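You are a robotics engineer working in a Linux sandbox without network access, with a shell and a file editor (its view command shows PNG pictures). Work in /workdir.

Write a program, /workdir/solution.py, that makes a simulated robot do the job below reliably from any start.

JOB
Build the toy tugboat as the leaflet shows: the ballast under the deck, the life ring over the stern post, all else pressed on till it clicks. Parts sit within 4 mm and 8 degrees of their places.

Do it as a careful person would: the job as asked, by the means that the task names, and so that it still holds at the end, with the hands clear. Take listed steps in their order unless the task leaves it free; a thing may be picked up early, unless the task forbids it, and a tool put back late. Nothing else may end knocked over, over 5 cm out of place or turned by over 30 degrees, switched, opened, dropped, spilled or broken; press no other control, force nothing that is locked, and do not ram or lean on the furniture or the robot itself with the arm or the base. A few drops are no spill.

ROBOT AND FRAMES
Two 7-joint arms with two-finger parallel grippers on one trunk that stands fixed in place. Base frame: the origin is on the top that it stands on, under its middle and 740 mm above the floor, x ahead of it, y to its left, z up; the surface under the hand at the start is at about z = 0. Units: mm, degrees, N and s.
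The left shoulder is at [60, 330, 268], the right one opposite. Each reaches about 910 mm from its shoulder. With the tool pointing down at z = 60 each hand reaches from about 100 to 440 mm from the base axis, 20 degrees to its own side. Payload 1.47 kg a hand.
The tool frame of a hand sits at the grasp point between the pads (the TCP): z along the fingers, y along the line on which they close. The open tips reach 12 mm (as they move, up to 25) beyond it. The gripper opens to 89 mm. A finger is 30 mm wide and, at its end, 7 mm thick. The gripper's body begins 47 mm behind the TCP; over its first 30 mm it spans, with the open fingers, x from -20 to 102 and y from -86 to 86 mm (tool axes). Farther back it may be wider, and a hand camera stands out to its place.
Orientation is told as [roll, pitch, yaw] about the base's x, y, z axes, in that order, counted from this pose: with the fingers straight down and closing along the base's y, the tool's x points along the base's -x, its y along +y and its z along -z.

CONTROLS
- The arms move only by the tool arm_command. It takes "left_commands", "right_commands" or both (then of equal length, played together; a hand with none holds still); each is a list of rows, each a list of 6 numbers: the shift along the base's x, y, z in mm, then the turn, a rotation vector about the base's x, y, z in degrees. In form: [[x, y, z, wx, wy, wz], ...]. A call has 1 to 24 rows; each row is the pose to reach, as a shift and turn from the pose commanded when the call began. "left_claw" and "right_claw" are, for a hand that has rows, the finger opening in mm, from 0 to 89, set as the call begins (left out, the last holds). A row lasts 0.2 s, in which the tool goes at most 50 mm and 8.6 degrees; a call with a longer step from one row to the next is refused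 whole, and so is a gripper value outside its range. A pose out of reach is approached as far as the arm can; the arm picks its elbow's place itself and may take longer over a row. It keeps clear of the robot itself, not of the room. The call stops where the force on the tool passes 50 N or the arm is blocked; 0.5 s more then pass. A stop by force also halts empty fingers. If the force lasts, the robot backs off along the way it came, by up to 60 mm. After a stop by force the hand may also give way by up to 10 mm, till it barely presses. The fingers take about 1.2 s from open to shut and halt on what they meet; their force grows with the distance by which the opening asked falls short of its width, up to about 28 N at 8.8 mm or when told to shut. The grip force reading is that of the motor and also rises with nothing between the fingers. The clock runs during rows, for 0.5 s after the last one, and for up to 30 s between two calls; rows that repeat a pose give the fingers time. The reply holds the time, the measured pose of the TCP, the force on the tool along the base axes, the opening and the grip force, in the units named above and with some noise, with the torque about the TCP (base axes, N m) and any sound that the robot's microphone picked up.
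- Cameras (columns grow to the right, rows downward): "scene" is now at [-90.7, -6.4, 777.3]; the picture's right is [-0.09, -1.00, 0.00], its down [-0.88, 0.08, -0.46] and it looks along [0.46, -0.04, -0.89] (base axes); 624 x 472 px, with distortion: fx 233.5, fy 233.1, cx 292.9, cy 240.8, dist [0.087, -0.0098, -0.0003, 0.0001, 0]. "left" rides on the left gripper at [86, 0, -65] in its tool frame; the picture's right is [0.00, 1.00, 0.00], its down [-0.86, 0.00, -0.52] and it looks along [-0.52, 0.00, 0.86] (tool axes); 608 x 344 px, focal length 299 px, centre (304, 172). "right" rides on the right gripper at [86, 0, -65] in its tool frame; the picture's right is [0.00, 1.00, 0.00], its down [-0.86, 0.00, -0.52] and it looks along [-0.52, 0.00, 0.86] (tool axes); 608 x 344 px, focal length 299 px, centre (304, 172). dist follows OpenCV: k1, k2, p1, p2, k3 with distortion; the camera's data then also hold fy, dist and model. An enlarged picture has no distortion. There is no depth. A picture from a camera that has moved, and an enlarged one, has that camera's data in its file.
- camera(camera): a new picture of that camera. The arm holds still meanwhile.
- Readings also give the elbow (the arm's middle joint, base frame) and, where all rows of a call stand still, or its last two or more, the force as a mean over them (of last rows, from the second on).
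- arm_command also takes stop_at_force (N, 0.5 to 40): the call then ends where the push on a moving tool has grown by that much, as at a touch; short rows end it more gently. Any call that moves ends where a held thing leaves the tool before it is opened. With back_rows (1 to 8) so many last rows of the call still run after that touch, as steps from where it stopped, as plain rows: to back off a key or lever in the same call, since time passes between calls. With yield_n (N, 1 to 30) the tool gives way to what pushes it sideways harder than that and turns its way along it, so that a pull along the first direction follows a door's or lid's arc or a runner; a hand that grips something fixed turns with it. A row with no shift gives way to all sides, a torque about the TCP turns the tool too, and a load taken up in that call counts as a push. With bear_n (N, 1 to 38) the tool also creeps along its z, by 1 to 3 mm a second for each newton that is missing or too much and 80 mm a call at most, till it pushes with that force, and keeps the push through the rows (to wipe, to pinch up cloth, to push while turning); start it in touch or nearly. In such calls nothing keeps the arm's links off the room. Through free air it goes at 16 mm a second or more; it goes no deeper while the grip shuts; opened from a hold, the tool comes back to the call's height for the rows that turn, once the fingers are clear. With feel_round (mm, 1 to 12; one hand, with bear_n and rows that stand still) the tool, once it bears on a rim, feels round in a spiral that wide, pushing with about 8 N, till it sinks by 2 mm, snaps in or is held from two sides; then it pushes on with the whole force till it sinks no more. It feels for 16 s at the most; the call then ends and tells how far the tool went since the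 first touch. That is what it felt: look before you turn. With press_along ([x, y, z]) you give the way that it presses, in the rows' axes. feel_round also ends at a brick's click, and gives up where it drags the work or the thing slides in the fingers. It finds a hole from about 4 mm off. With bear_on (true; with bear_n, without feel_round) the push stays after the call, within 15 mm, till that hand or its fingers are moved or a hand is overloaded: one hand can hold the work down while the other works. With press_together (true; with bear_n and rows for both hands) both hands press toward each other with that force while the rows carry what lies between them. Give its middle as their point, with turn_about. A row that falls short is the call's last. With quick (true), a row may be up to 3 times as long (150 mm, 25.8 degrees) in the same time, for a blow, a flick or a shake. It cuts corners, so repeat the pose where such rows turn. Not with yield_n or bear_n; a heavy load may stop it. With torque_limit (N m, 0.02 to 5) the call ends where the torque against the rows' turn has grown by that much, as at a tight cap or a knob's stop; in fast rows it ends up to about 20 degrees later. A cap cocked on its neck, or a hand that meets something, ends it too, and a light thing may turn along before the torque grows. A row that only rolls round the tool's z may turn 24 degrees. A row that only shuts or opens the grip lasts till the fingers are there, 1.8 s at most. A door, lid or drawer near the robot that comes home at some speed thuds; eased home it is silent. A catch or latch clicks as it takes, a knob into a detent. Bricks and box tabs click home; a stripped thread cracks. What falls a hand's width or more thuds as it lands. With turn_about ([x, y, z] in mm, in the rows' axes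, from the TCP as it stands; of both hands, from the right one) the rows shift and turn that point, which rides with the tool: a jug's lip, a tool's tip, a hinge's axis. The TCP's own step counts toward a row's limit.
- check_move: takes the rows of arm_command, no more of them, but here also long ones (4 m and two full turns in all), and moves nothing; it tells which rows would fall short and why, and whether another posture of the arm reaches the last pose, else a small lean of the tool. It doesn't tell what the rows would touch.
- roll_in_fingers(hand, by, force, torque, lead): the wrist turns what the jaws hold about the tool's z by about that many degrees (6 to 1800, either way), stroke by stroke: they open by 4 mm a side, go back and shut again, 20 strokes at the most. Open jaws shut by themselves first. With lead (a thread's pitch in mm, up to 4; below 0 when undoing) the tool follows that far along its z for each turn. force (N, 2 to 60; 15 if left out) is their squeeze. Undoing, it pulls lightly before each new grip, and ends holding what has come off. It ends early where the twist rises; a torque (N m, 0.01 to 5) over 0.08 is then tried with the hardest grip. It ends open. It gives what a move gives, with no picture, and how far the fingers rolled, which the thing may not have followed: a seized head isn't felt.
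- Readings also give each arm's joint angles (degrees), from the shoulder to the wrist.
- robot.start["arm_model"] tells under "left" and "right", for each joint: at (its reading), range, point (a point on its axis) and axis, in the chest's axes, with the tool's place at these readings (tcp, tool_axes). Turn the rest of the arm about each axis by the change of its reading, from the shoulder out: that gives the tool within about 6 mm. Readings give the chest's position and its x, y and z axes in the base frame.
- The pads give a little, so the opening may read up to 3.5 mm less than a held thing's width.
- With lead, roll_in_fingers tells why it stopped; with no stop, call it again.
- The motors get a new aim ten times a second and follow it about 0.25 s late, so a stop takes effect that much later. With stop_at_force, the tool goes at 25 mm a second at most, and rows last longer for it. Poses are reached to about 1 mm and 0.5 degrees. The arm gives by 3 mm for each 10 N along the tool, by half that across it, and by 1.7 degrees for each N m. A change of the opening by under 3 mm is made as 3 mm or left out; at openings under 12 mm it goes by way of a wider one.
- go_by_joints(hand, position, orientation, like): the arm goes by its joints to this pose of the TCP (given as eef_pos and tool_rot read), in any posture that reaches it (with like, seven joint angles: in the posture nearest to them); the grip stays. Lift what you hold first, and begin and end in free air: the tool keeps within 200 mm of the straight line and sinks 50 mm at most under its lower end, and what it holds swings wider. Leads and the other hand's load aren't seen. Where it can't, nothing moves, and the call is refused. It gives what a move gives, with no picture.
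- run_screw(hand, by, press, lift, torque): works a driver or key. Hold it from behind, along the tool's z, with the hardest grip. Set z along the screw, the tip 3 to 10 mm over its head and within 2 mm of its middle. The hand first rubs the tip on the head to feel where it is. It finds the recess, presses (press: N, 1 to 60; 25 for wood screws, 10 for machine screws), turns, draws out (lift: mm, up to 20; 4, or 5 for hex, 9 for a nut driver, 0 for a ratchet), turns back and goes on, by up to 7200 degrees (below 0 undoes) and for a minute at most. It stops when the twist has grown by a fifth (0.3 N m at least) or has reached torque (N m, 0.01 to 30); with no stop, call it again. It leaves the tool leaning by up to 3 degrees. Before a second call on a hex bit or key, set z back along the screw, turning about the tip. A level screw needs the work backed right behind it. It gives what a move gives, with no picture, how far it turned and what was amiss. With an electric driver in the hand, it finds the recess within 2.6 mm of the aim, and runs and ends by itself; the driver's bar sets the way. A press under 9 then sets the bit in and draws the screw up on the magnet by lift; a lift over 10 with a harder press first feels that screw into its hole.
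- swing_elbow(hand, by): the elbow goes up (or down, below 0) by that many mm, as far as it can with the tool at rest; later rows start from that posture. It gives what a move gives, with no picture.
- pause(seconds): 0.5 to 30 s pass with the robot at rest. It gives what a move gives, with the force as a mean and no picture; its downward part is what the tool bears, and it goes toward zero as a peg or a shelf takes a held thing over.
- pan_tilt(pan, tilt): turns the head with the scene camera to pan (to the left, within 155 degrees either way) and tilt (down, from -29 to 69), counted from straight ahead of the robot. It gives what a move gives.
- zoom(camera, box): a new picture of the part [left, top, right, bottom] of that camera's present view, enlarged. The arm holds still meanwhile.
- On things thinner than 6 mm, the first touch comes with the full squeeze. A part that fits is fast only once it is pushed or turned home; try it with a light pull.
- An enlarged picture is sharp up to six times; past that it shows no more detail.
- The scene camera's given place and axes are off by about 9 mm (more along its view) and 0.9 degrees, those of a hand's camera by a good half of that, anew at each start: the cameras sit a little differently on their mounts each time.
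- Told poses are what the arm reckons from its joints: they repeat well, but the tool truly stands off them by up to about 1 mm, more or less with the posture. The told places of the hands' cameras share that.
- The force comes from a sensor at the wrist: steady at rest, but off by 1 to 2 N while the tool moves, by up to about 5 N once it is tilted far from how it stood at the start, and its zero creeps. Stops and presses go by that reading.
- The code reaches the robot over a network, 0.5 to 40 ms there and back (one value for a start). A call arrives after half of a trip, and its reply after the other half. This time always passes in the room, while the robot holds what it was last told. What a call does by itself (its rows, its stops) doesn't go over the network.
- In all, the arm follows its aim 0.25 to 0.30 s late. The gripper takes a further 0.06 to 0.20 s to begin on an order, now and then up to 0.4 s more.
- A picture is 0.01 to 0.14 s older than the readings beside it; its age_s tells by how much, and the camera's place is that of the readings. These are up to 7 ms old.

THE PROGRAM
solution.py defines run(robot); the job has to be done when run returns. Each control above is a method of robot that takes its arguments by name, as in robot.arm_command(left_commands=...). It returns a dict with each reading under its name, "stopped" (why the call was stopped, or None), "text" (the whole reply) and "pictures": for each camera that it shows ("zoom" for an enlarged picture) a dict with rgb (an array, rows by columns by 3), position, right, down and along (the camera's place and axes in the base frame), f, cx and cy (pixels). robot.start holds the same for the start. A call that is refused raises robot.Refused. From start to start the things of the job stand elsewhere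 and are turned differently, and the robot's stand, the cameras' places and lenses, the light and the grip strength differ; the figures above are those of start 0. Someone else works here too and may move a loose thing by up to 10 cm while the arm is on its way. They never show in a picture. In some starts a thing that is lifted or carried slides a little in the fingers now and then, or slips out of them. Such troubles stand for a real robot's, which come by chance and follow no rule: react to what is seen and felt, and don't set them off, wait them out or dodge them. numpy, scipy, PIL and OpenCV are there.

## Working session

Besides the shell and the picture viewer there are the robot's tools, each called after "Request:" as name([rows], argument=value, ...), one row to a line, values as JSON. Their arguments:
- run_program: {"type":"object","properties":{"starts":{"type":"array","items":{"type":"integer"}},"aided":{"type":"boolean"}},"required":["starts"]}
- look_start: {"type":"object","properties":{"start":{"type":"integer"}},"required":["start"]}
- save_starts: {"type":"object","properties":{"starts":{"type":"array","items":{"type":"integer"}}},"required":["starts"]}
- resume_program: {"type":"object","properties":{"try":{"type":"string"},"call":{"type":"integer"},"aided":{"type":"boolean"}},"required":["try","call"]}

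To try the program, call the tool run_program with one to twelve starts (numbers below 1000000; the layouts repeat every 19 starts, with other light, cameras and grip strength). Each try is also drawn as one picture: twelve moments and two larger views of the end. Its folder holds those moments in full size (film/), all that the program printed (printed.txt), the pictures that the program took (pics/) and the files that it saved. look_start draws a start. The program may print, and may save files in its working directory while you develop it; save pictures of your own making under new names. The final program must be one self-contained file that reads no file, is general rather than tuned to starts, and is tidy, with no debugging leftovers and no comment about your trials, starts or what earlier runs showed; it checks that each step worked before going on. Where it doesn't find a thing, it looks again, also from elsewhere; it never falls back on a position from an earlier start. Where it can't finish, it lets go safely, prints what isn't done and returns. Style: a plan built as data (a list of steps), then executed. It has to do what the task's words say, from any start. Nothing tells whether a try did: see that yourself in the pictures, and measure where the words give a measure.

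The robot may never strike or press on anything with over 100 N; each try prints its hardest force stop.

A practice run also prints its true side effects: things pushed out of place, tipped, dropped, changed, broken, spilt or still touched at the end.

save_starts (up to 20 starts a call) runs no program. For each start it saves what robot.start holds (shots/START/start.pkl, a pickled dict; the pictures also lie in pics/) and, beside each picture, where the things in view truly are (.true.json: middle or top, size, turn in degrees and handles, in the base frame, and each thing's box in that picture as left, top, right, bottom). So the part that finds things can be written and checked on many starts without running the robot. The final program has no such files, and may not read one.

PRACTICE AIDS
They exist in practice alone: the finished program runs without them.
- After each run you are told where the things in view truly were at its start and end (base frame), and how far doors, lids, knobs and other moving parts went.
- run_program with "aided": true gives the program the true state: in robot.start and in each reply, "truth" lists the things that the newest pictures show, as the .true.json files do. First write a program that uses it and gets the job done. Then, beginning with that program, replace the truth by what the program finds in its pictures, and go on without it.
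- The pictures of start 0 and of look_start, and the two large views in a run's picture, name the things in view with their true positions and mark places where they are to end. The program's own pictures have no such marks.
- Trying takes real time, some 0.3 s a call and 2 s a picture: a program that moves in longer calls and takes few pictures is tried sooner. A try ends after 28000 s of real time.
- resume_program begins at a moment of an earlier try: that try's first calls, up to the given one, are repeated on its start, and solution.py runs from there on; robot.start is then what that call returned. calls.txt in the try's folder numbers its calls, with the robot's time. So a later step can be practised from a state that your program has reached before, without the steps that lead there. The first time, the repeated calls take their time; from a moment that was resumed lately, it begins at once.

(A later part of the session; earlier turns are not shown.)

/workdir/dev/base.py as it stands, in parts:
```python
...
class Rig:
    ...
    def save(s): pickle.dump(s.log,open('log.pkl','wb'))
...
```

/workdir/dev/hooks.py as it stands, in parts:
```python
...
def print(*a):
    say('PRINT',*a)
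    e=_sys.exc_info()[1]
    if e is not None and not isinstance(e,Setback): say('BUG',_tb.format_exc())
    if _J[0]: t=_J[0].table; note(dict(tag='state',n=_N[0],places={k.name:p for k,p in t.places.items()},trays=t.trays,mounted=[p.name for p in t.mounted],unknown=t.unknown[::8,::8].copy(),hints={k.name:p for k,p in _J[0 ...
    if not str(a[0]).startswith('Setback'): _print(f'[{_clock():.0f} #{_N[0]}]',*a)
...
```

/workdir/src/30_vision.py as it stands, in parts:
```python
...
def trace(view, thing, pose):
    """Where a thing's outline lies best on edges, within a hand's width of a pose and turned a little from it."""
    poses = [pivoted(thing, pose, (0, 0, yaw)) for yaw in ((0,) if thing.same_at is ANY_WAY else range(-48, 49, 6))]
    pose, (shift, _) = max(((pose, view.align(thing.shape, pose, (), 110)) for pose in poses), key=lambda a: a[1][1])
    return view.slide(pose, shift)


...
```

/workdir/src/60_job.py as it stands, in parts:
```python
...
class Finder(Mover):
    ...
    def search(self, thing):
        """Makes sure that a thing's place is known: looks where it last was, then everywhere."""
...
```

```bash
cd /workdir; python3 - <<'E'
import re,glob
err={'039_start1922':0,'039_start1926':-1,'039_start1924':-1,'039_start1923':1,'040_start1922':-1,'040_start1927':0,'040_start1919':0,'040_start1920':0,'040_start1921':-1,'040_start1910':0,'041_start1922':0,'041_start1927':1,'041_start1926':-2,'041_start1917':1}
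for f in sorted(glob.glob('runs/0[2-4]*/trace.txt')):
    L=open(f).read().splitlines(); out=None; tr=None
    for k,l in enumerate(L):
        if 'insert sailor' in l:
            s=[float(x) for x in re.search(r'insert sailor \[([^\]]*)\]',l).group(1).split()]
            h=next((x for x in L[k:] if '  hull [' in x),None)
            if not h: continue
            hy=float(re.search(r'hull \[([^\]]*)\]',h).group(1).split()[2])
            out=(round((s[1]+s[3]-hy+180)%360-180),s[4])
        if 'seat sailor' in l: tr=l[-40:]
    d=f.split('/')[1]
    if out and (d in err): print(d,out,err.get(d),tr)
E
sed -n 1,60p dev/hooks.py | cut -c1-220
```

```text
039_start1922 (179, -0.0) 0 None
039_start1923 (179, -0.0) 1 None
039_start1924 (-180, 0.0) -1 None
039_start1926 (-179, -0.0) -1 None
040_start1910 (0, -7.0) 0 None
040_start1919 (-180, 0.0) 0 None
040_start1920 (-180, -0.0) 0 None
040_start1921 (0, 7.0) -1 None
040_start1922 (180, -0.0) -1 None
040_start1927 (0, 0.0) 0 None
041_start1917 (-15, -28.0) 1 None
041_start1922 (180, -0.0) 0 None
041_start1926 (-179, 0.0) -2 None
041_start1927 (1, -0.0) 1 None

# ---- development hooks
import time as _t, functools as _ft, traceback as _tb, sys as _sys
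_J=[None]; _N=[0]; _T0=_t.time()
def _clock(): return _J[0].hands[0].readings['clock'] if _J[0] else 0
def say(*a):
    with open('trace.txt','a') as f: _print(f'[{_clock():6.1f} #{_N[0]}]',*a,file=f)
import builtins as _b
_print=_b.print
def print(*a):
    say('PRINT',*a)
    e=_sys.exc_info()[1]
    if e is not None and not isinstance(e,Setback): say('BUG',_tb.format_exc())
    if _J[0]: t=_J[0].table; note(dict(tag='state',n=_N[0],places={k.name:p for k,p in t.places.items()},trays=t.trays,mounted=[p.name for p in t.mounted],unknown=t.unknown[::8,::8].copy(),hints={k.name:p for k,p in _J[0
    if not str(a[0]).startswith('Setback'): _print(f'[{_clock():.0f} #{_N[0]}]',*a)
def _wrap(owner,name,after=None,before=None):
    f=owner[name] if isinstance(owner,dict) else getattr(owner,name)
    @_ft.wraps(f)
    def g(*a,**k):
        if before: before(*a,**k)
        r=f(*a,**k)
        if after: after(r,*a,**k)
        return r
    if isinstance(owner,dict): owner[name]=g
    else: setattr(owner,name,g)
_wrap(Builder,'__init__',lambda r,s,robot:_J.__setitem__(0,s))
def _count(*a,**k): _N[0]+=1
def _called(r,h,control,**k):
    if control=='check_move':
        if 'every row is in reach' not in r['text']: say('    cannot',h.side,len(k[h.side+'_commands']),r['text'][:170].replace('\n',' '))
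        return
    ex=[l for l in r['text'].split('\n') if l.startswith(('heard','stopped','the ')) and 'as much as was asked' not in l and control in('arm_command','pause','go_by_joints')]
    if 'bear_n' in k or (control=='arm_command' and h.force[2]>10) or ('stop_at_force' in k and (r['stopped'] or k['stop_at_force']==10)) or ex or r.get('stopped'):
        say('   ',h.side,{a:round(b) for a,b in k.items() if a in('bear_n','stop_at_force')},('stop' if 'stop_at_force' in k else r['stopped']) if r['stopped'] else '',h.pose[:3,3].round(1),'F',h.force,'gap',h.gap,[e[:15
    if 'truth' in r:
        for t in r['truth']: TRUE[t['name']]=t
TRUE={}
_wrap(Hand,'call',_called,_count)
def _pic(view,things,tag,**kw):
    overlay(view,[(t.shape,p) for t,p in things],f'{_N[0]:03d}_{tag}'.replace(' ','_'))
    keep(view,tag,n=_N[0],things=[(t.name,p) for t,p in things],mounted=[p.name for p in _J[0].table.mounted],**kw)
def _true(th):
    t=TRUE.get(NAMES[[k for k in THING if THING[k] is th][0]]); return (t['centre'],t['yaw'],t['tilt']) if t else ''
_M=[]
_wrap(globals(),'measure',lambda r,view,thing,*a,**k:_M.append((view,thing,*r)))
_wrap(globals(),'measure_slip',lambda r,view,thing,pose,o:(say('  slip',thing.name,show6(inverse(pose)@r[0]),round(r[1],2)),_pic(view,[(thing,r[0])],'slip '+thing.name,before=pose)))
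_wrap(globals(),'gaze',lambda r,view,pose,o:(say('  gaze',r,_true(SAILOR)),_pic(view,[(SAILOR,pose)],'gaze')))
_wrap(globals(),'measure_freely',lambda r,views,thing,g,o,f:(say('  examine',thing.name,'lead',carry(g,thing.middle).round(),'->',carry(r[0],thing.middle).round(1),show(r[0])[3:].round(1),round(r[1],2),len(views),_true(t
_wrap(Hand,'drag',lambda r,h,s,i:say('  drag',s.round()))
_F=[]; _D=[0]
_wrap(globals(),'fit',lambda r,views,*a,**k:_F.append((views,*r)))
def _report(name,text):
    f=getattr(Builder,name)
    @_ft.wraps(f)
    def g(self,*a,**k):
        if not _D[0]: _M.clear()
        m=len(_M); _F.clear(); _D[0]+=1
        try: return f(self,*a,**k)
        finally:
            _D[0]-=1
```

Request:
run_program(starts=[1938,1939,1940,1941,1942,1943,1944,1945,1946])

```text
start 1938: the program ran to its end; ended at 560 s after 422 calls; force stops 0; side effects: none; picture: runs/044_start1938/film.png
truly, at the start (base frame, mm): tugboat hull middle [209.0, -58.0, 33.0], turned -85.0 degrees; ballast block middle [194.0, 264.0, 13.0], turned -83.0 degrees; life ring middle [203.0, 188.0, 9.0], turned -83.0 degrees; tugboat deck middle [281.0, 210.0, 15.0], turned -83.0 degrees; tugboat cabin middle [281.0, -298.0, 20.0], turned -92.0 degrees; wheelhouse middle [278.0, -372.0, 19.0], turned -92.0 degrees; wheelhouse roof middle [275.0, -444.0, 13.0], turned -92.0 degrees; roof lamp middle [194.0, -439.0, 15.0], turned -92.0 degrees; tugboat funnel middle [199.0, -295.0, 29.0], turned -92.0 degrees; funnel top middle [196.0, -367.0, 11.0], turned -92.0 degrees; toy sailor middle [211.0, 128.0, 22.0], turned -83.0 degrees; tugboat leaflet middle [482.0, -40.0, 133.0], turned -98.0 degrees
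truly, at the end (base frame, mm): tugboat hull middle [205.0, -59.0, 33.0], turned -86.0 degrees; life ring middle [200.0, 7.0, 50.0], turned -79.0 degrees; tugboat deck middle [205.0, -56.0, 47.0], turned -86.0 degrees; tugboat cabin middle [206.0, -69.0, 61.0], turned -86.0 degrees; wheelhouse middle [206.0, -69.0, 86.0], turned 94.0 degrees; wheelhouse roof middle [206.0, -69.0, 104.0], turned 94.0 degrees; roof lamp middle [206.0, -69.0, 117.0], turned 18.0 degrees; tugboat funnel middle [202.0, -25.0, 70.0], turned -42.0 degrees; funnel top middle [202.0, -25.0, 94.0], turned 32.0 degrees; toy sailor middle [209.0, -115.0, 63.0], turned -86.0 degrees; yellow t-shirt middle [309.0, 449.0, 42.0], its own corners (two of the hem, then the upper outer ends) [[309.0, 523.0, 5.0], [323.0, 450.0, 5.0], [216.0, 396.0, 5.0], [394.0, 499.0, 5.0]], the middle of its top edge [300.0, 370.0, 11.0], 19% lying open
The tugboat is built.

start 1939: the program ran to its end; ended at 574 s after 439 calls; force stops 0; side effects: none; picture: runs/044_start1939/film.png
truly, at the start (base frame, mm): tugboat hull middle [384.0, 196.0, 33.0], turned -94.0 degrees; ballast block middle [626.0, 474.0, 13.0], turned -135.0 degrees; life ring middle [571.0, 420.0, 9.0], turned -135.0 degrees; tugboat deck middle [637.0, 372.0, 15.0], turned -135.0 degrees; tugboat cabin middle [283.0, 4.0, 20.0], turned -137.0 degrees; wheelhouse middle [229.0, -46.0, 19.0], turned -137.0 degrees; wheelhouse roof middle [176.0, -95.0, 13.0], turned -137.0 degrees; roof lamp middle [122.0, -34.0, 15.0], turned -137.0 degrees; tugboat funnel middle [227.0, 64.0, 29.0], turned -137.0 degrees; funnel top middle [174.0, 15.0, 11.0], turned -137.0 degrees; toy sailor middle [529.0, 377.0, 22.0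], turned -135.0 degrees; tugboat leaflet middle [593.0, 62.0, 133.0], turned -134.0 degrees; deck tray middle [610.0, 399.0, 6.0], turned -135.0 degrees; cabin tray middle [203.0, -16.0, 6.0], turned -137.0 degrees; yellow t-shirt middle [819.0, 523.0, 42.0], its own corners (two of the hem, then the upper outer ends) [[871.0, 575.0, 5.0], [830.0, 514.0, 5.0], [715.0, 552.0, 5.0], [914.0, 498.0, 5.0]], the middle of its top edge [756.0, 474.0, 11.0], 19% lying open
truly, at the end (base frame, mm): tugboat hull middle [368.0, 200.0, 33.0], turned -93.0 degrees; life ring middle [371.0, 266.0, 50.0], turned 133.0 degrees; tugboat deck middle [368.0, 203.0, 47.0], turned -93.0 degrees; tugboat cabin middle [368.0, 190.0, 61.0], turned -93.0 degrees; wheelhouse middle [368.0, 190.0, 86.0], turned -93.0 degrees; wheelhouse roof middle [368.0, 190.0, 104.0], turned -93.0 degrees; roof lamp middle [368.0, 190.0, 117.0], turned -110.0 degrees; tugboat funnel middle [370.0, 234.0, 70.0], turned -96.0 degrees; funnel top middle [370.0, 234.0, 94.0], turned -88.0 degrees; toy sailor middle [365.0, 145.0, 63.0], turned -93.0 degrees
The tugboat is built.

start 1940: the program ran to its end; ended at 571 s after 485 calls; force stops 0; side effects: none; picture: runs/044_start1940/film.png
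truly, at the start (base frame, mm): tugboat hull middle [194.0, -60.0, 33.0], turned 7.0 degrees; ballast block middle [205.0, 312.0, 13.0], turned -92.0 degrees; life ring middle [203.0, 235.0, 9.0], turned -92.0 degrees; tugboat deck middle [283.0, 245.0, 15.0], turned -92.0 degrees; tugboat cabin middle [283.0, -198.0, 20.0], turned -97.0 degrees; wheelhouse middle [274.0, -271.0, 19.0], turned -97.0 degrees; wheelhouse roof middle [266.0, -343.0, 13.0], turned -97.0 degrees; roof lamp middle [184.0, -331.0, 15.0], turned -97.0 degrees; tugboat funnel middle [201.0, -188.0, 29.0], turned -97.0 degrees; funnel top middle [193.0, -259.0, 11.0], turned -97.0 degrees; toy sailor middle [201.0, 175.0, 22.0], turned -92.0 degrees; tugboat leaflet middle [496.0, 70.0, 133.0], turned -92.0 degrees; deck tray middle [245.0, 245.0, 6.0], turned -92.0 degrees; cabin tray middle [235.0, -264.0, 6.0], turned -97.0 degrees
truly, at the end (base frame, mm): tugboat hull middle [189.0, -61.0, 33.0], turned 8.0 degrees; life ring middle [123.0, -70.0, 50.0], turned -69.0 degrees; tugboat deck middle [186.0, -62.0, 47.0], turned 8.0 degrees; tugboat cabin middle [199.0, -60.0, 61.0], turned -171.0 degrees; wheelhouse middle [199.0, -60.0, 86.0], turned -171.0 degrees; wheelhouse roof middle [199.0, -60.0, 104.0], turned -171.0 degrees; roof lamp middle [199.0, -60.0, 116.0], turned -29.0 degrees; tugboat funnel middle [156.0, -66.0, 70.0], turned -104.0 degrees; funnel top middle [156.0, -66.0, 94.0], turned -74.0 degrees; toy sailor middle [245.0, -53.0, 63.0], turned 7.0 degrees; yellow t-shirt middle [309.0, 549.0, 42.0], its own corners (two of the hem, then the upper outer ends) [[309.0, 623.0, 5.0], [323.0, 550.0, 5.0], [216.0, 496.0, 5.0], [394.0, 599.0, 5.0]], the middle of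 its top edge [300.0, 470.0, 11.0], 19% lying open; small washing basket middle [310.0, 550.0, 43.0], turned 180.0 degrees
Setback: the cabin needs another grasp.
Setback: the roof needs another grasp.
The tugboat is built.

start 1941: the program ran to its end; ended at 593 s after 447 calls; force stops 0; side effects: none; picture: runs/044_start1941/film.png
truly, at the start (base frame, mm): tugboat hull middle [229.0, -81.0, 33.0], turned 96.0 degrees; ballast block middle [211.0, 270.0, 13.0], turned -91.0 degrees; life ring middle [209.0, 193.0, 9.0], turned -91.0 degrees; tugboat deck middle [289.0, 204.0, 15.0], turned -91.0 degrees; tugboat cabin middle [294.0, -306.0, 20.0], turned -93.0 degrees; wheelhouse middle [289.0, -380.0, 19.0], turned -93.0 degrees; wheelhouse roof middle [285.0, -452.0, 13.0], turned -93.0 degrees; roof lamp middle [203.0, -445.0, 15.0], turned -93.0 degrees; tugboat funnel middle [212.0, -301.0, 29.0], turned -93.0 degrees; funnel top middle [207.0, -373.0, 11.0], turned -93.0 degrees; toy sailor middle [208.0, 133.0, 22.0], turned -91.0 degrees; tugboat leaflet middle [494.0, -56.0, 133.0], turned -90.0 degrees; deck tray middle [251.0, 204.0, 6.0], turned -91.0 degrees
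truly, at the end (base frame, mm): tugboat hull middle [226.0, -86.0, 33.0], turned 98.0 degrees; life ring middle [235.0, -151.0, 50.0], turned -84.0 degrees; tugboat deck middle [226.0, -89.0, 47.0], turned 98.0 degrees; tugboat cabin middle [225.0, -76.0, 61.0], turned -82.0 degrees; wheelhouse middle [225.0, -76.0, 86.0], turned 98.0 degrees; wheelhouse roof middle [225.0, -76.0, 104.0], turned 98.0 degrees; roof lamp middle [225.0, -76.0, 117.0], turned 5.0 degrees; tugboat funnel middle [230.0, -119.0, 70.0], turned -52.0 degrees; funnel top middle [230.0, -119.0, 94.0], turned -21.0 degrees; toy sailor middle [218.0, -30.0, 63.0], turned 97.0 degrees; yellow t-shirt middle [309.0, 449.0, 42.0], its own corners (two of the hem, then the upper outer ends) [[309.0, 523.0, 5.0], [323.0, 450.0, 5.0], [216.0, 396.0, 5.0], [394.0, 499.0, 5.0]], the middle of its top edge [300.0, 370.0, 11.0], 19% lying open
Setback: the cabin needs another grasp.
The tugboat is built.

start 1942: the program ran to its end; ended at 599 s after 464 calls; force stops 0; side effects: none; picture: runs/044_start1942/film.png
truly, at the start (base frame, mm): tugboat hull middle [196.0, -100.0, 33.0], turned -83.0 degrees; tugboat deck middle [280.0, 212.0, 15.0], turned -84.0 degrees; tugboat cabin middle [268.0, -277.0, 20.0], turned -84.0 degrees; wheelhouse middle [275.0, -350.0, 19.0], turned -84.0 degrees; wheelhouse roof middle [282.0, -422.0, 13.0], turned -84.0 degrees; roof lamp middle [201.0, -428.0, 15.0], turned -84.0 degrees; tugboat funnel middle [186.0, -285.0, 29.0], turned -84.0 degrees; funnel top middle [193.0, -356.0, 11.0], turned -84.0 degrees; toy sailor middle [208.0, 132.0, 22.0], turned -84.0 degrees; tugboat leaflet middle [484.0, -76.0, 133.0], turned -93.0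 degrees; cabin tray middle [235.0, -352.0, 6.0], turned -84.0 degrees; deck tray middle [243.0, 208.0, 6.0], turned -84.0 degrees
truly, at the end (base frame, mm): tugboat hull middle [191.0, -98.0, 33.0], turned -83.0 degrees; life ring middle [184.0, -32.0, 50.0], turned -78.0 degrees; tugboat deck middle [191.0, -95.0, 47.0], turned -83.0 degrees; tugboat cabin middle [192.0, -108.0, 61.0], turned -83.0 degrees; wheelhouse middle [192.0, -108.0, 86.0], turned 97.0 degrees; wheelhouse roof middle [192.0, -108.0, 104.0], turned 97.0 degrees; roof lamp middle [192.0, -108.0, 117.0], turned -3.0 degrees; tugboat funnel middle [187.0, -65.0, 70.0], turned -32.0 degrees; funnel top middle [187.0, -65.0, 94.0], turned 28.0 degrees; toy sailor middle [198.0, -154.0, 63.0], turned -84.0 degrees; yellow t-shirt middle [309.0, 450.0, 42.0], its own corners (two of the hem, then the upper outer ends) [[309.0, 523.0, 5.0], [323.0, 450.0, 5.0], [215.0, 396.0, 5.0], [394.0, 499.0, 5.0]], the middle of its top edge [300.0, 370.0, 11.0], 19% lying open
truly, parts that move: teal gift box lid flap turns from 90 (shut) to 0 (open) degrees: 0 at the start, 0 to 0 on the way, 0 at the end; teal gift box lid turns from 90 (shut) to 0 (open) degrees: 0 at the start, 0 to 0 on the way, 0 at the end; teal gift box back wall turns from 90 (shut) to 0 (open) degrees: -0 at the start, -0 to -0 on the way, -0 at the end; teal gift box right lid wing turns from 90 (shut) to 0 (open) degrees: 0 at the start, 0 to 0 on the way, 0 at the end; teal gift box front wall turns from 90 (shut) to 0 (open) degrees: -0 at the start, -0 to -0 on the way, -0 at the end
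Setback: the cabin needs another grasp.
Setback: the wheelhouse needs another grasp.
The tugboat is built.

start 1943: the program ran to its end; ended at 613 s after 454 calls; force stops 0; side effects: none; picture: runs/044_start1943/film.png
truly, at the start (base frame, mm): tugboat hull middle [305.0, 139.0, 33.0], turned 116.0 degrees; ballast block middle [601.0, 454.0, 13.0], turned -131.0 degrees; life ring middle [551.0, 396.0, 9.0], turned -131.0 degrees; tugboat deck middle [620.0, 353.0, 15.0], turned -131.0 degrees; tugboat cabin middle [263.0, -6.0, 20.0], turned -135.0 degrees; wheelhouse middle [211.0, -58.0, 19.0], turned -135.0 degrees; wheelhouse roof middle [160.0, -109.0, 13.0], turned -135.0 degrees; roof lamp middle [103.0, -50.0, 15.0], turned -135.0 degrees; tugboat funnel middle [205.0, 52.0, 29.0], turned -135.0 degrees; toy sailor middle [511.0, 351.0, 22.0], turned -131.0 degrees; tugboat leaflet middle [608.0, 79.0, 133.0], turned -131.0 degrees; cabin tray middle [184.0, -28.0, 6.0], turned -135.0 degrees; deck tray middle [590.0, 377.0, 6.0], turned -131.0 degrees
truly, at the end (base frame, mm): tugboat hull middle [300.0, 142.0, 33.0], turned 116.0 degrees; life ring middle [329.0, 83.0, 50.0], turned 165.0 degrees; tugboat deck middle [302.0, 139.0, 47.0], turned 116.0 degrees; tugboat cabin middle [296.0, 151.0, 61.0], turned -64.0 degrees; wheelhouse middle [296.0, 151.0, 86.0], turned -64.0 degrees; wheelhouse roof middle [296.0, 151.0, 104.0], turned -64.0 degrees; roof lamp middle [296.0, 151.0, 117.0], turned -124.0 degrees; tugboat funnel middle [315.0, 111.0, 70.0], turned -109.0 degrees; funnel top middle [315.0, 111.0, 94.0], turned -94.0 degrees; toy sailor middle [276.0, 192.0, 63.0], turned 118.0 degrees
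Setback: the fingers didn't get round the ballast.
Setback: the cabin needs another grasp.
The tugboat is built.

start 1944: the program ran to its end; ended at 576 s after 440 calls; force stops 0; side effects: none; picture: runs/044_start1944/film.png
truly, at the start (base frame, mm): tugboat hull middle [230.0, -72.0, 33.0], turned 122.0 degrees; ballast block middle [206.0, 275.0, 13.0], turned -88.0 degrees; life ring middle [209.0, 198.0, 9.0], turned -88.0 degrees; tugboat deck middle [289.0, 214.0, 15.0], turned -88.0 degrees; tugboat cabin middle [285.0, -293.0, 20.0], turned -96.0 degrees; wheelhouse middle [277.0, -367.0, 19.0], turned -96.0 degrees; wheelhouse roof middle [270.0, -438.0, 13.0], turned -96.0 degrees; roof lamp middle [189.0, -428.0, 15.0], turned -96.0 degrees; tugboat funnel middle [203.0, -285.0, 29.0], turned -96.0 degrees; funnel top middle [196.0, -357.0, 11.0], turned -96.0 degrees; toy sailor middle [211.0, 138.0, 22.0], turned -88.0 degrees; tugboat leaflet middle [503.0, -145.0, 133.0], turned -93.0 degrees; deck tray middle [251.0, 212.0, 6.0], turned -88.0 degrees
truly, at the end (base frame, mm): tugboat hull middle [224.0, -76.0, 33.0], turned 123.0 degrees; life ring middle [260.0, -131.0, 50.0], turned -55.0 degrees; tugboat deck middle [226.0, -78.0, 47.0], turned 123.0 degrees; tugboat cabin middle [219.0, -67.0, 61.0], turned -57.0 degrees; wheelhouse middle [219.0, -67.0, 86.0], turned -57.0 degrees; wheelhouse roof middle [219.0, -67.0, 104.0], turned 123.0 degrees; roof lamp middle [219.0, -67.0, 117.0], turned 13.0 degrees; tugboat funnel middle [243.0, -104.0, 70.0], turned -62.0 degrees; funnel top middle [243.0, -104.0, 94.0], turned 13.0 degrees; toy sailor middle [194.0, -29.0, 63.0], turned 122.0 degrees;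 yellow t-shirt middle [309.0, 449.0, 42.0], its own corners (two of the hem, then the upper outer ends) [[309.0, 523.0, 5.0], [323.0, 450.0, 5.0], [216.0, 396.0, 5.0], [394.0, 499.0, 5.0]], the middle of its top edge [300.0, 370.0, 11.0], 19% lying open
Setback: the cabin needs another grasp.
The tugboat is built.

start 1945: the program ran to its end; ended at 564 s after 433 calls; force stops 0; side effects: none; picture: runs/044_start1945/film.png
truly, at the start (base frame, mm): tugboat hull middle [267.0, -94.0, 33.0], turned -173.0 degrees; ballast block middle [259.0, 285.0, 13.0], turned -98.0 degrees; life ring middle [248.0, 209.0, 9.0], turned -98.0 degrees; tugboat deck middle [329.0, 211.0, 15.0], turned -98.0 degrees; tugboat cabin middle [331.0, -267.0, 20.0], turned -89.0 degrees; wheelhouse middle [332.0, -341.0, 19.0], turned -89.0 degrees; wheelhouse roof middle [333.0, -413.0, 13.0], turned -89.0 degrees; roof lamp middle [251.0, -412.0, 15.0], turned -89.0 degrees; tugboat funnel middle [249.0, -268.0, 29.0], turned -89.0 degrees; funnel top middle [250.0, -340.0, 11.0], turned -89.0 degrees; toy sailor middle [240.0, 150.0, 22.0], turned -98.0 degrees; tugboat leaflet middle [532.0, -163.0, 133.0], turned -90.0 degrees; cabin tray middle [292.0, -340.0, 6.0], turned -89.0 degrees; deck tray middle [292.0, 215.0, 6.0], turned -98.0 degrees
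truly, at the end (base frame, mm): tugboat hull middle [265.0, -100.0, 33.0], turned -173.0 degrees; life ring middle [331.0, -92.0, 50.0], turned -152.0 degrees; tugboat deck middle [268.0, -100.0, 47.0], turned -174.0 degrees; tugboat cabin middle [255.0, -101.0, 61.0], turned -174.0 degrees; wheelhouse middle [255.0, -101.0, 86.0], turned 6.0 degrees; wheelhouse roof middle [255.0, -101.0, 104.0], turned 7.0 degrees; roof lamp middle [255.0, -101.0, 117.0], turned -8.0 degrees; tugboat funnel middle [299.0, -96.0, 70.0], turned -68.0 degrees; funnel top middle [299.0, -96.0, 94.0], turned -38.0 degrees; toy sailor middle [210.0, -106.0, 63.0], turned -174.0 degrees; yellow t-shirt middle [359.0, 500.0, 42.0], its own corners (two of the hem, then the upper outer ends) [[359.0, 573.0, 5.0], [373.0, 500.0, 5.0], [265.0, 446.0, 5.0], [444.0, 549.0, 5.0]], the middle of its top edge [350.0, 420.0, 11.0], 19% lying open; small washing basket middle [360.0, 500.0, 43.0], turned -180.0 degrees
Setback: the cabin needs another grasp.
The tugboat is built.

start 1946: the program ran to its end; ended at 617 s after 451 calls; force stops 0; side effects: none; picture: runs/044_start1946/film.png
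truly, at the start (base frame, mm): tugboat hull middle [258.0, -112.0, 33.0], turned 1.0 degrees; ballast block middle [258.0, 285.0, 13.0], turned -87.0 degrees; life ring middle [262.0, 208.0, 9.0], turned -87.0 degrees; tugboat deck middle [341.0, 225.0, 15.0], turned -87.0 degrees; tugboat cabin middle [339.0, -269.0, 20.0], turned -89.0 degrees; wheelhouse middle [341.0, -343.0, 19.0], turned -89.0 degrees; wheelhouse roof middle [342.0, -415.0, 13.0], turned -89.0 degrees; roof lamp middle [260.0, -415.0, 15.0], turned -89.0 degrees; tugboat funnel middle [257.0, -271.0, 29.0], turned -89.0 degrees; funnel top middle [259.0, -343.0, 11.0], turned -89.0 degrees; toy sailor middle [266.0, 148.0, 22.0], turned -87.0 degrees; tugboat leaflet middle [509.0, -152.0, 133.0], turned -91.0 degrees; cabin tray middle [301.0, -342.0, 6.0], turned -89.0 degrees; deck tray middle [304.0, 222.0, 6.0], turned -87.0 degrees
truly, at the end (base frame, mm): tugboat hull middle [254.0, -117.0, 33.0], turned 1.0 degrees; life ring middle [188.0, -117.0, 50.0], turned -146.0 degrees; tugboat deck middle [251.0, -117.0, 47.0], turned 1.0 degrees; tugboat cabin middle [264.0, -117.0, 61.0], turned -179.0 degrees; wheelhouse middle [264.0, -117.0, 86.0], turned 1.0 degrees; wheelhouse roof middle [264.0, -117.0, 104.0], turned 1.0 degrees; roof lamp middle [264.0, -117.0, 116.0], turned -14.0 degrees; tugboat funnel middle [220.0, -117.0, 70.0], turned -58.0 degrees; funnel top middle [220.0, -117.0, 94.0], turned -43.0 degrees; toy sailor middle [310.0, -116.0, 63.0], turned 1.0 degrees; yellow t-shirt middle [359.0, 499.0, 42.0], its own corners (two of the hem, then the upper outer ends) [[359.0, 573.0, 5.0], [373.0, 500.0, 5.0], [266.0, 446.0, 5.0], [444.0, 549.0, 5.0]], the middle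 of its top edge [350.0, 420.0, 11.0], 19% lying open; small washing basket middle [360.0, 500.0, 43.0], turned 180.0 degrees
Setback: the cabin needs another grasp.
The tugboat is built.
```

```bash
cd /workdir && cmp solution.py old/solution_v13.py && echo same && wc -l solution.py && python3 -m py_compile solution.py && ls runs | tail -22 && grep -nE "open\(|truth|pickle|imwrite|np\.save|np\.load" solution.py | head
```

```text
same
2073 solution.py
041_start1926
041_start1927
042_start1917
043_start1928
043_start1929
043_start1930
043_start1931
043_start1932
043_start1933
043_start1934
043_start1935
043_start1936
043_start1937
044_start1938
044_start1939
044_start1940
044_start1941
044_start1942
044_start1943
044_start1944
044_start1945
044_start1946
```

```bash
cd /workdir && for d in runs/043_* runs/044_*; do echo "== $d"; ls $d | tr '\n' ' '; echo; tail -n 12 $d/printed.txt; done
```

```text
== runs/043_start1928
calls.txt film film.png pics printed.txt solution.py 
The tugboat is built.
== runs/043_start1929
calls.txt film film.png pics printed.txt solution.py 
The tugboat is built.
== runs/043_start1930
calls.txt film film.png pics printed.txt solution.py 
The tugboat is built.
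== runs/043_start1931
calls.txt film film.png pics printed.txt solution.py 
The tugboat is built.
== runs/043_start1932
calls.txt film film.png pics printed.txt solution.py 
Setback: the fingers didn't get round the sailor.
The tugboat is built.
== runs/043_start1933
calls.txt film film.png pics printed.txt solution.py 
Setback: the cabin needs another grasp.
The tugboat is built.
== runs/043_start1934
calls.txt film film.png pics printed.txt solution.py 
Setback: the cabin needs another grasp.
Setback: the fingers didn't get round the roof.
The tugboat is built.
== runs/043_start1935
calls.txt film film.png pics printed.txt solution.py 
The tugboat is built.
== runs/043_start1936
calls.txt film film.png pics printed.txt solution.py 
Setback: the wheelhouse needs another grasp.
The tugboat is built.
== runs/043_start1937
calls.txt film film.png pics printed.txt solution.py 
Setback: the fingers didn't get round the ballast.
Setback: the cabin needs another grasp.
The tugboat is built.
== runs/044_start1938
calls.txt film film.png pics printed.txt solution.py 
The tugboat is built.
== runs/044_start1939
calls.txt film film.png pics printed.txt solution.py 
The tugboat is built.
== runs/044_start1940
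calls.txt film film.png pics printed.txt solution.py 
Setback: the cabin needs another grasp.
Setback: the roof needs another grasp.
The tugboat is built.
== runs/044_start1941
calls.txt film film.png pics printed.txt solution.py 
Setback: the cabin needs another grasp.
The tugboat is built.
== runs/044_start1942
calls.txt film film.png pics printed.txt solution.py 
Setback: the cabin needs another grasp.
Setback: the wheelhouse needs another grasp.
The tugboat is built.
== runs/044_start1943
calls.txt film film.png pics printed.txt solution.py 
Setback: the fingers didn't get round the ballast.
Setback: the cabin needs another grasp.
The tugboat is built.
== runs/044_start1944
calls.txt film film.png pics printed.txt solution.py 
Setback: the cabin needs another grasp.
The tugboat is built.
== runs/044_start1945
calls.txt film film.png pics printed.txt solution.py 
Setback: the cabin needs another grasp.
The tugboat is built.
== runs/044_start1946
calls.txt film film.png pics printed.txt solution.py 
Setback: the cabin needs another grasp.
The tugboat is built.
```

```bash
cd /workdir && ls runs/044_start1946/film && python3 -c "
from PIL import Image
import glob
for f in sorted(glob.glob('runs/044_start1946/film/*')): print(f, Image.open(f).size)
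print(Image.open('runs/044_start1946/film.png').size)"
```

```text
00_0s.png
01_25s.png
02_49s.png
03_90s.png
04_121s.png
05_153s.png
06_192s.png
07_242s.png
08_298s.png
09_417s.png
10_516s.png
11_617s.png
runs/044_start1946/film/00_0s.png (640, 400)
runs/044_start1946/film/01_25s.png (640, 400)
runs/044_start1946/film/02_49s.png (640, 400)
runs/044_start1946/film/03_90s.png (640, 400)
runs/044_start1946/film/04_121s.png (640, 400)
runs/044_start1946/film/05_153s.png (640, 400)
runs/044_start1946/film/06_192s.png (640, 400)
runs/044_start1946/film/07_242s.png (640, 400)
runs/044_start1946/film/08_298s.png (640, 400)
runs/044_start1946/film/09_417s.png (640, 400)
runs/044_start1946/film/10_516s.png (640, 400)
runs/044_start1946/film/11_617s.png (640, 400)
(1280, 1000)
```

View /workdir/runs/044_start1946/film.png

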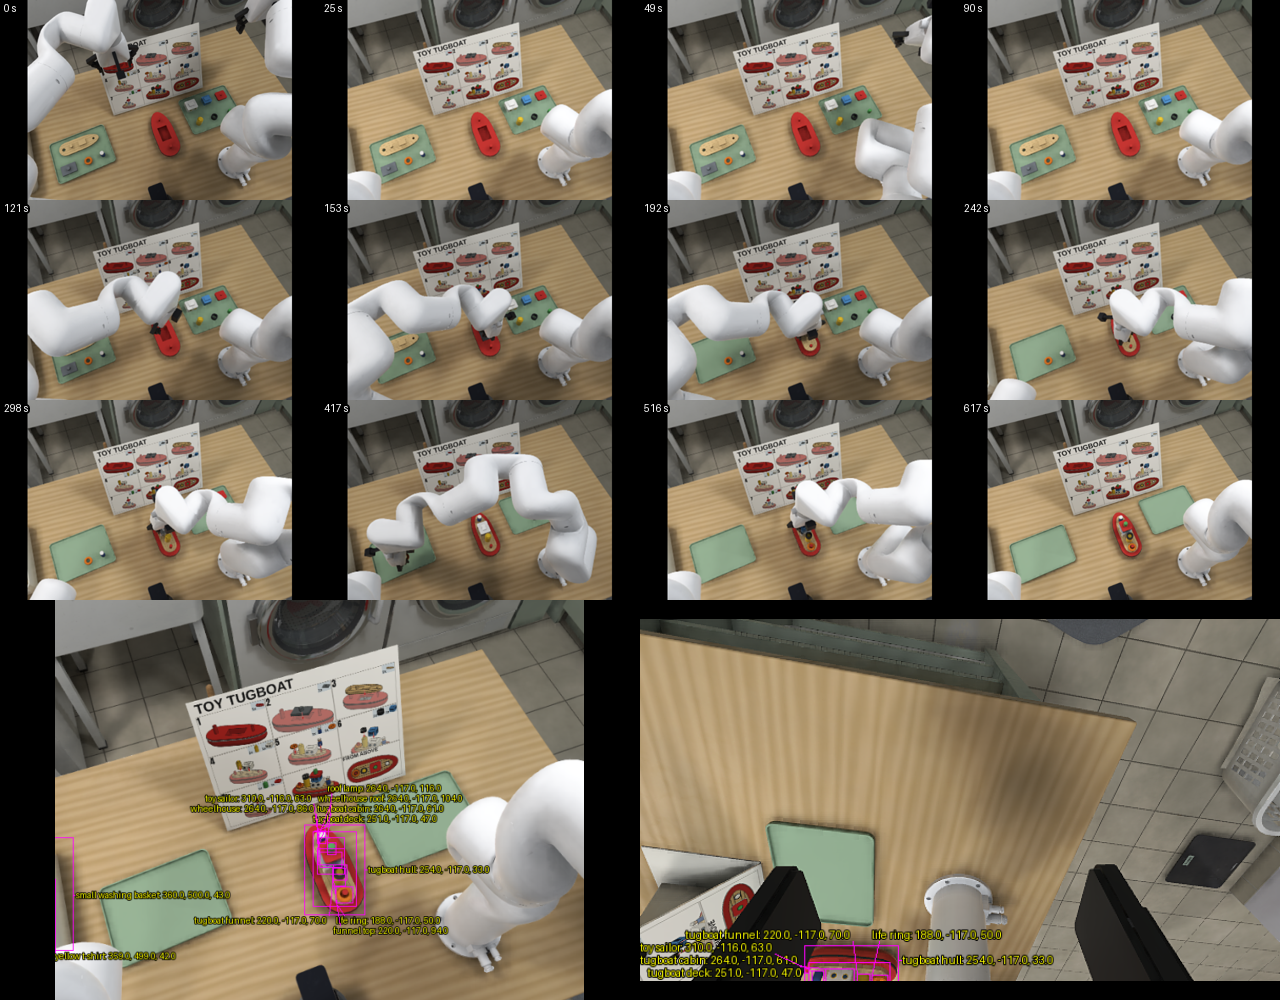

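```bash
cd /workdir && python3 -c "
from PIL import Image, ImageDraw
import glob
ds=sorted(glob.glob('runs/043_*')+glob.glob('runs/044_*'))
def sheet(ds,name):
    W,H=530,400
    im=Image.new('RGB',(W*4,H*3))
    for i,d in enumerate(ds):
        f=sorted(glob.glob(d+'/film/*'))[-1]
        t=Image.open(f).convert('RGB').crop((55,0,585,400))
        ImageDraw.Draw(t).text((5,5),d[-4:],fill=(255,255,0))
        im.paste(t,((i%4)*W,(i//4)*H))
    im.save(name)
sheet(ds[:9],'/tmp/ends_a.png'); sheet(ds[9:],'/tmp/ends_b.png')
"
```

```text
(no output)
```

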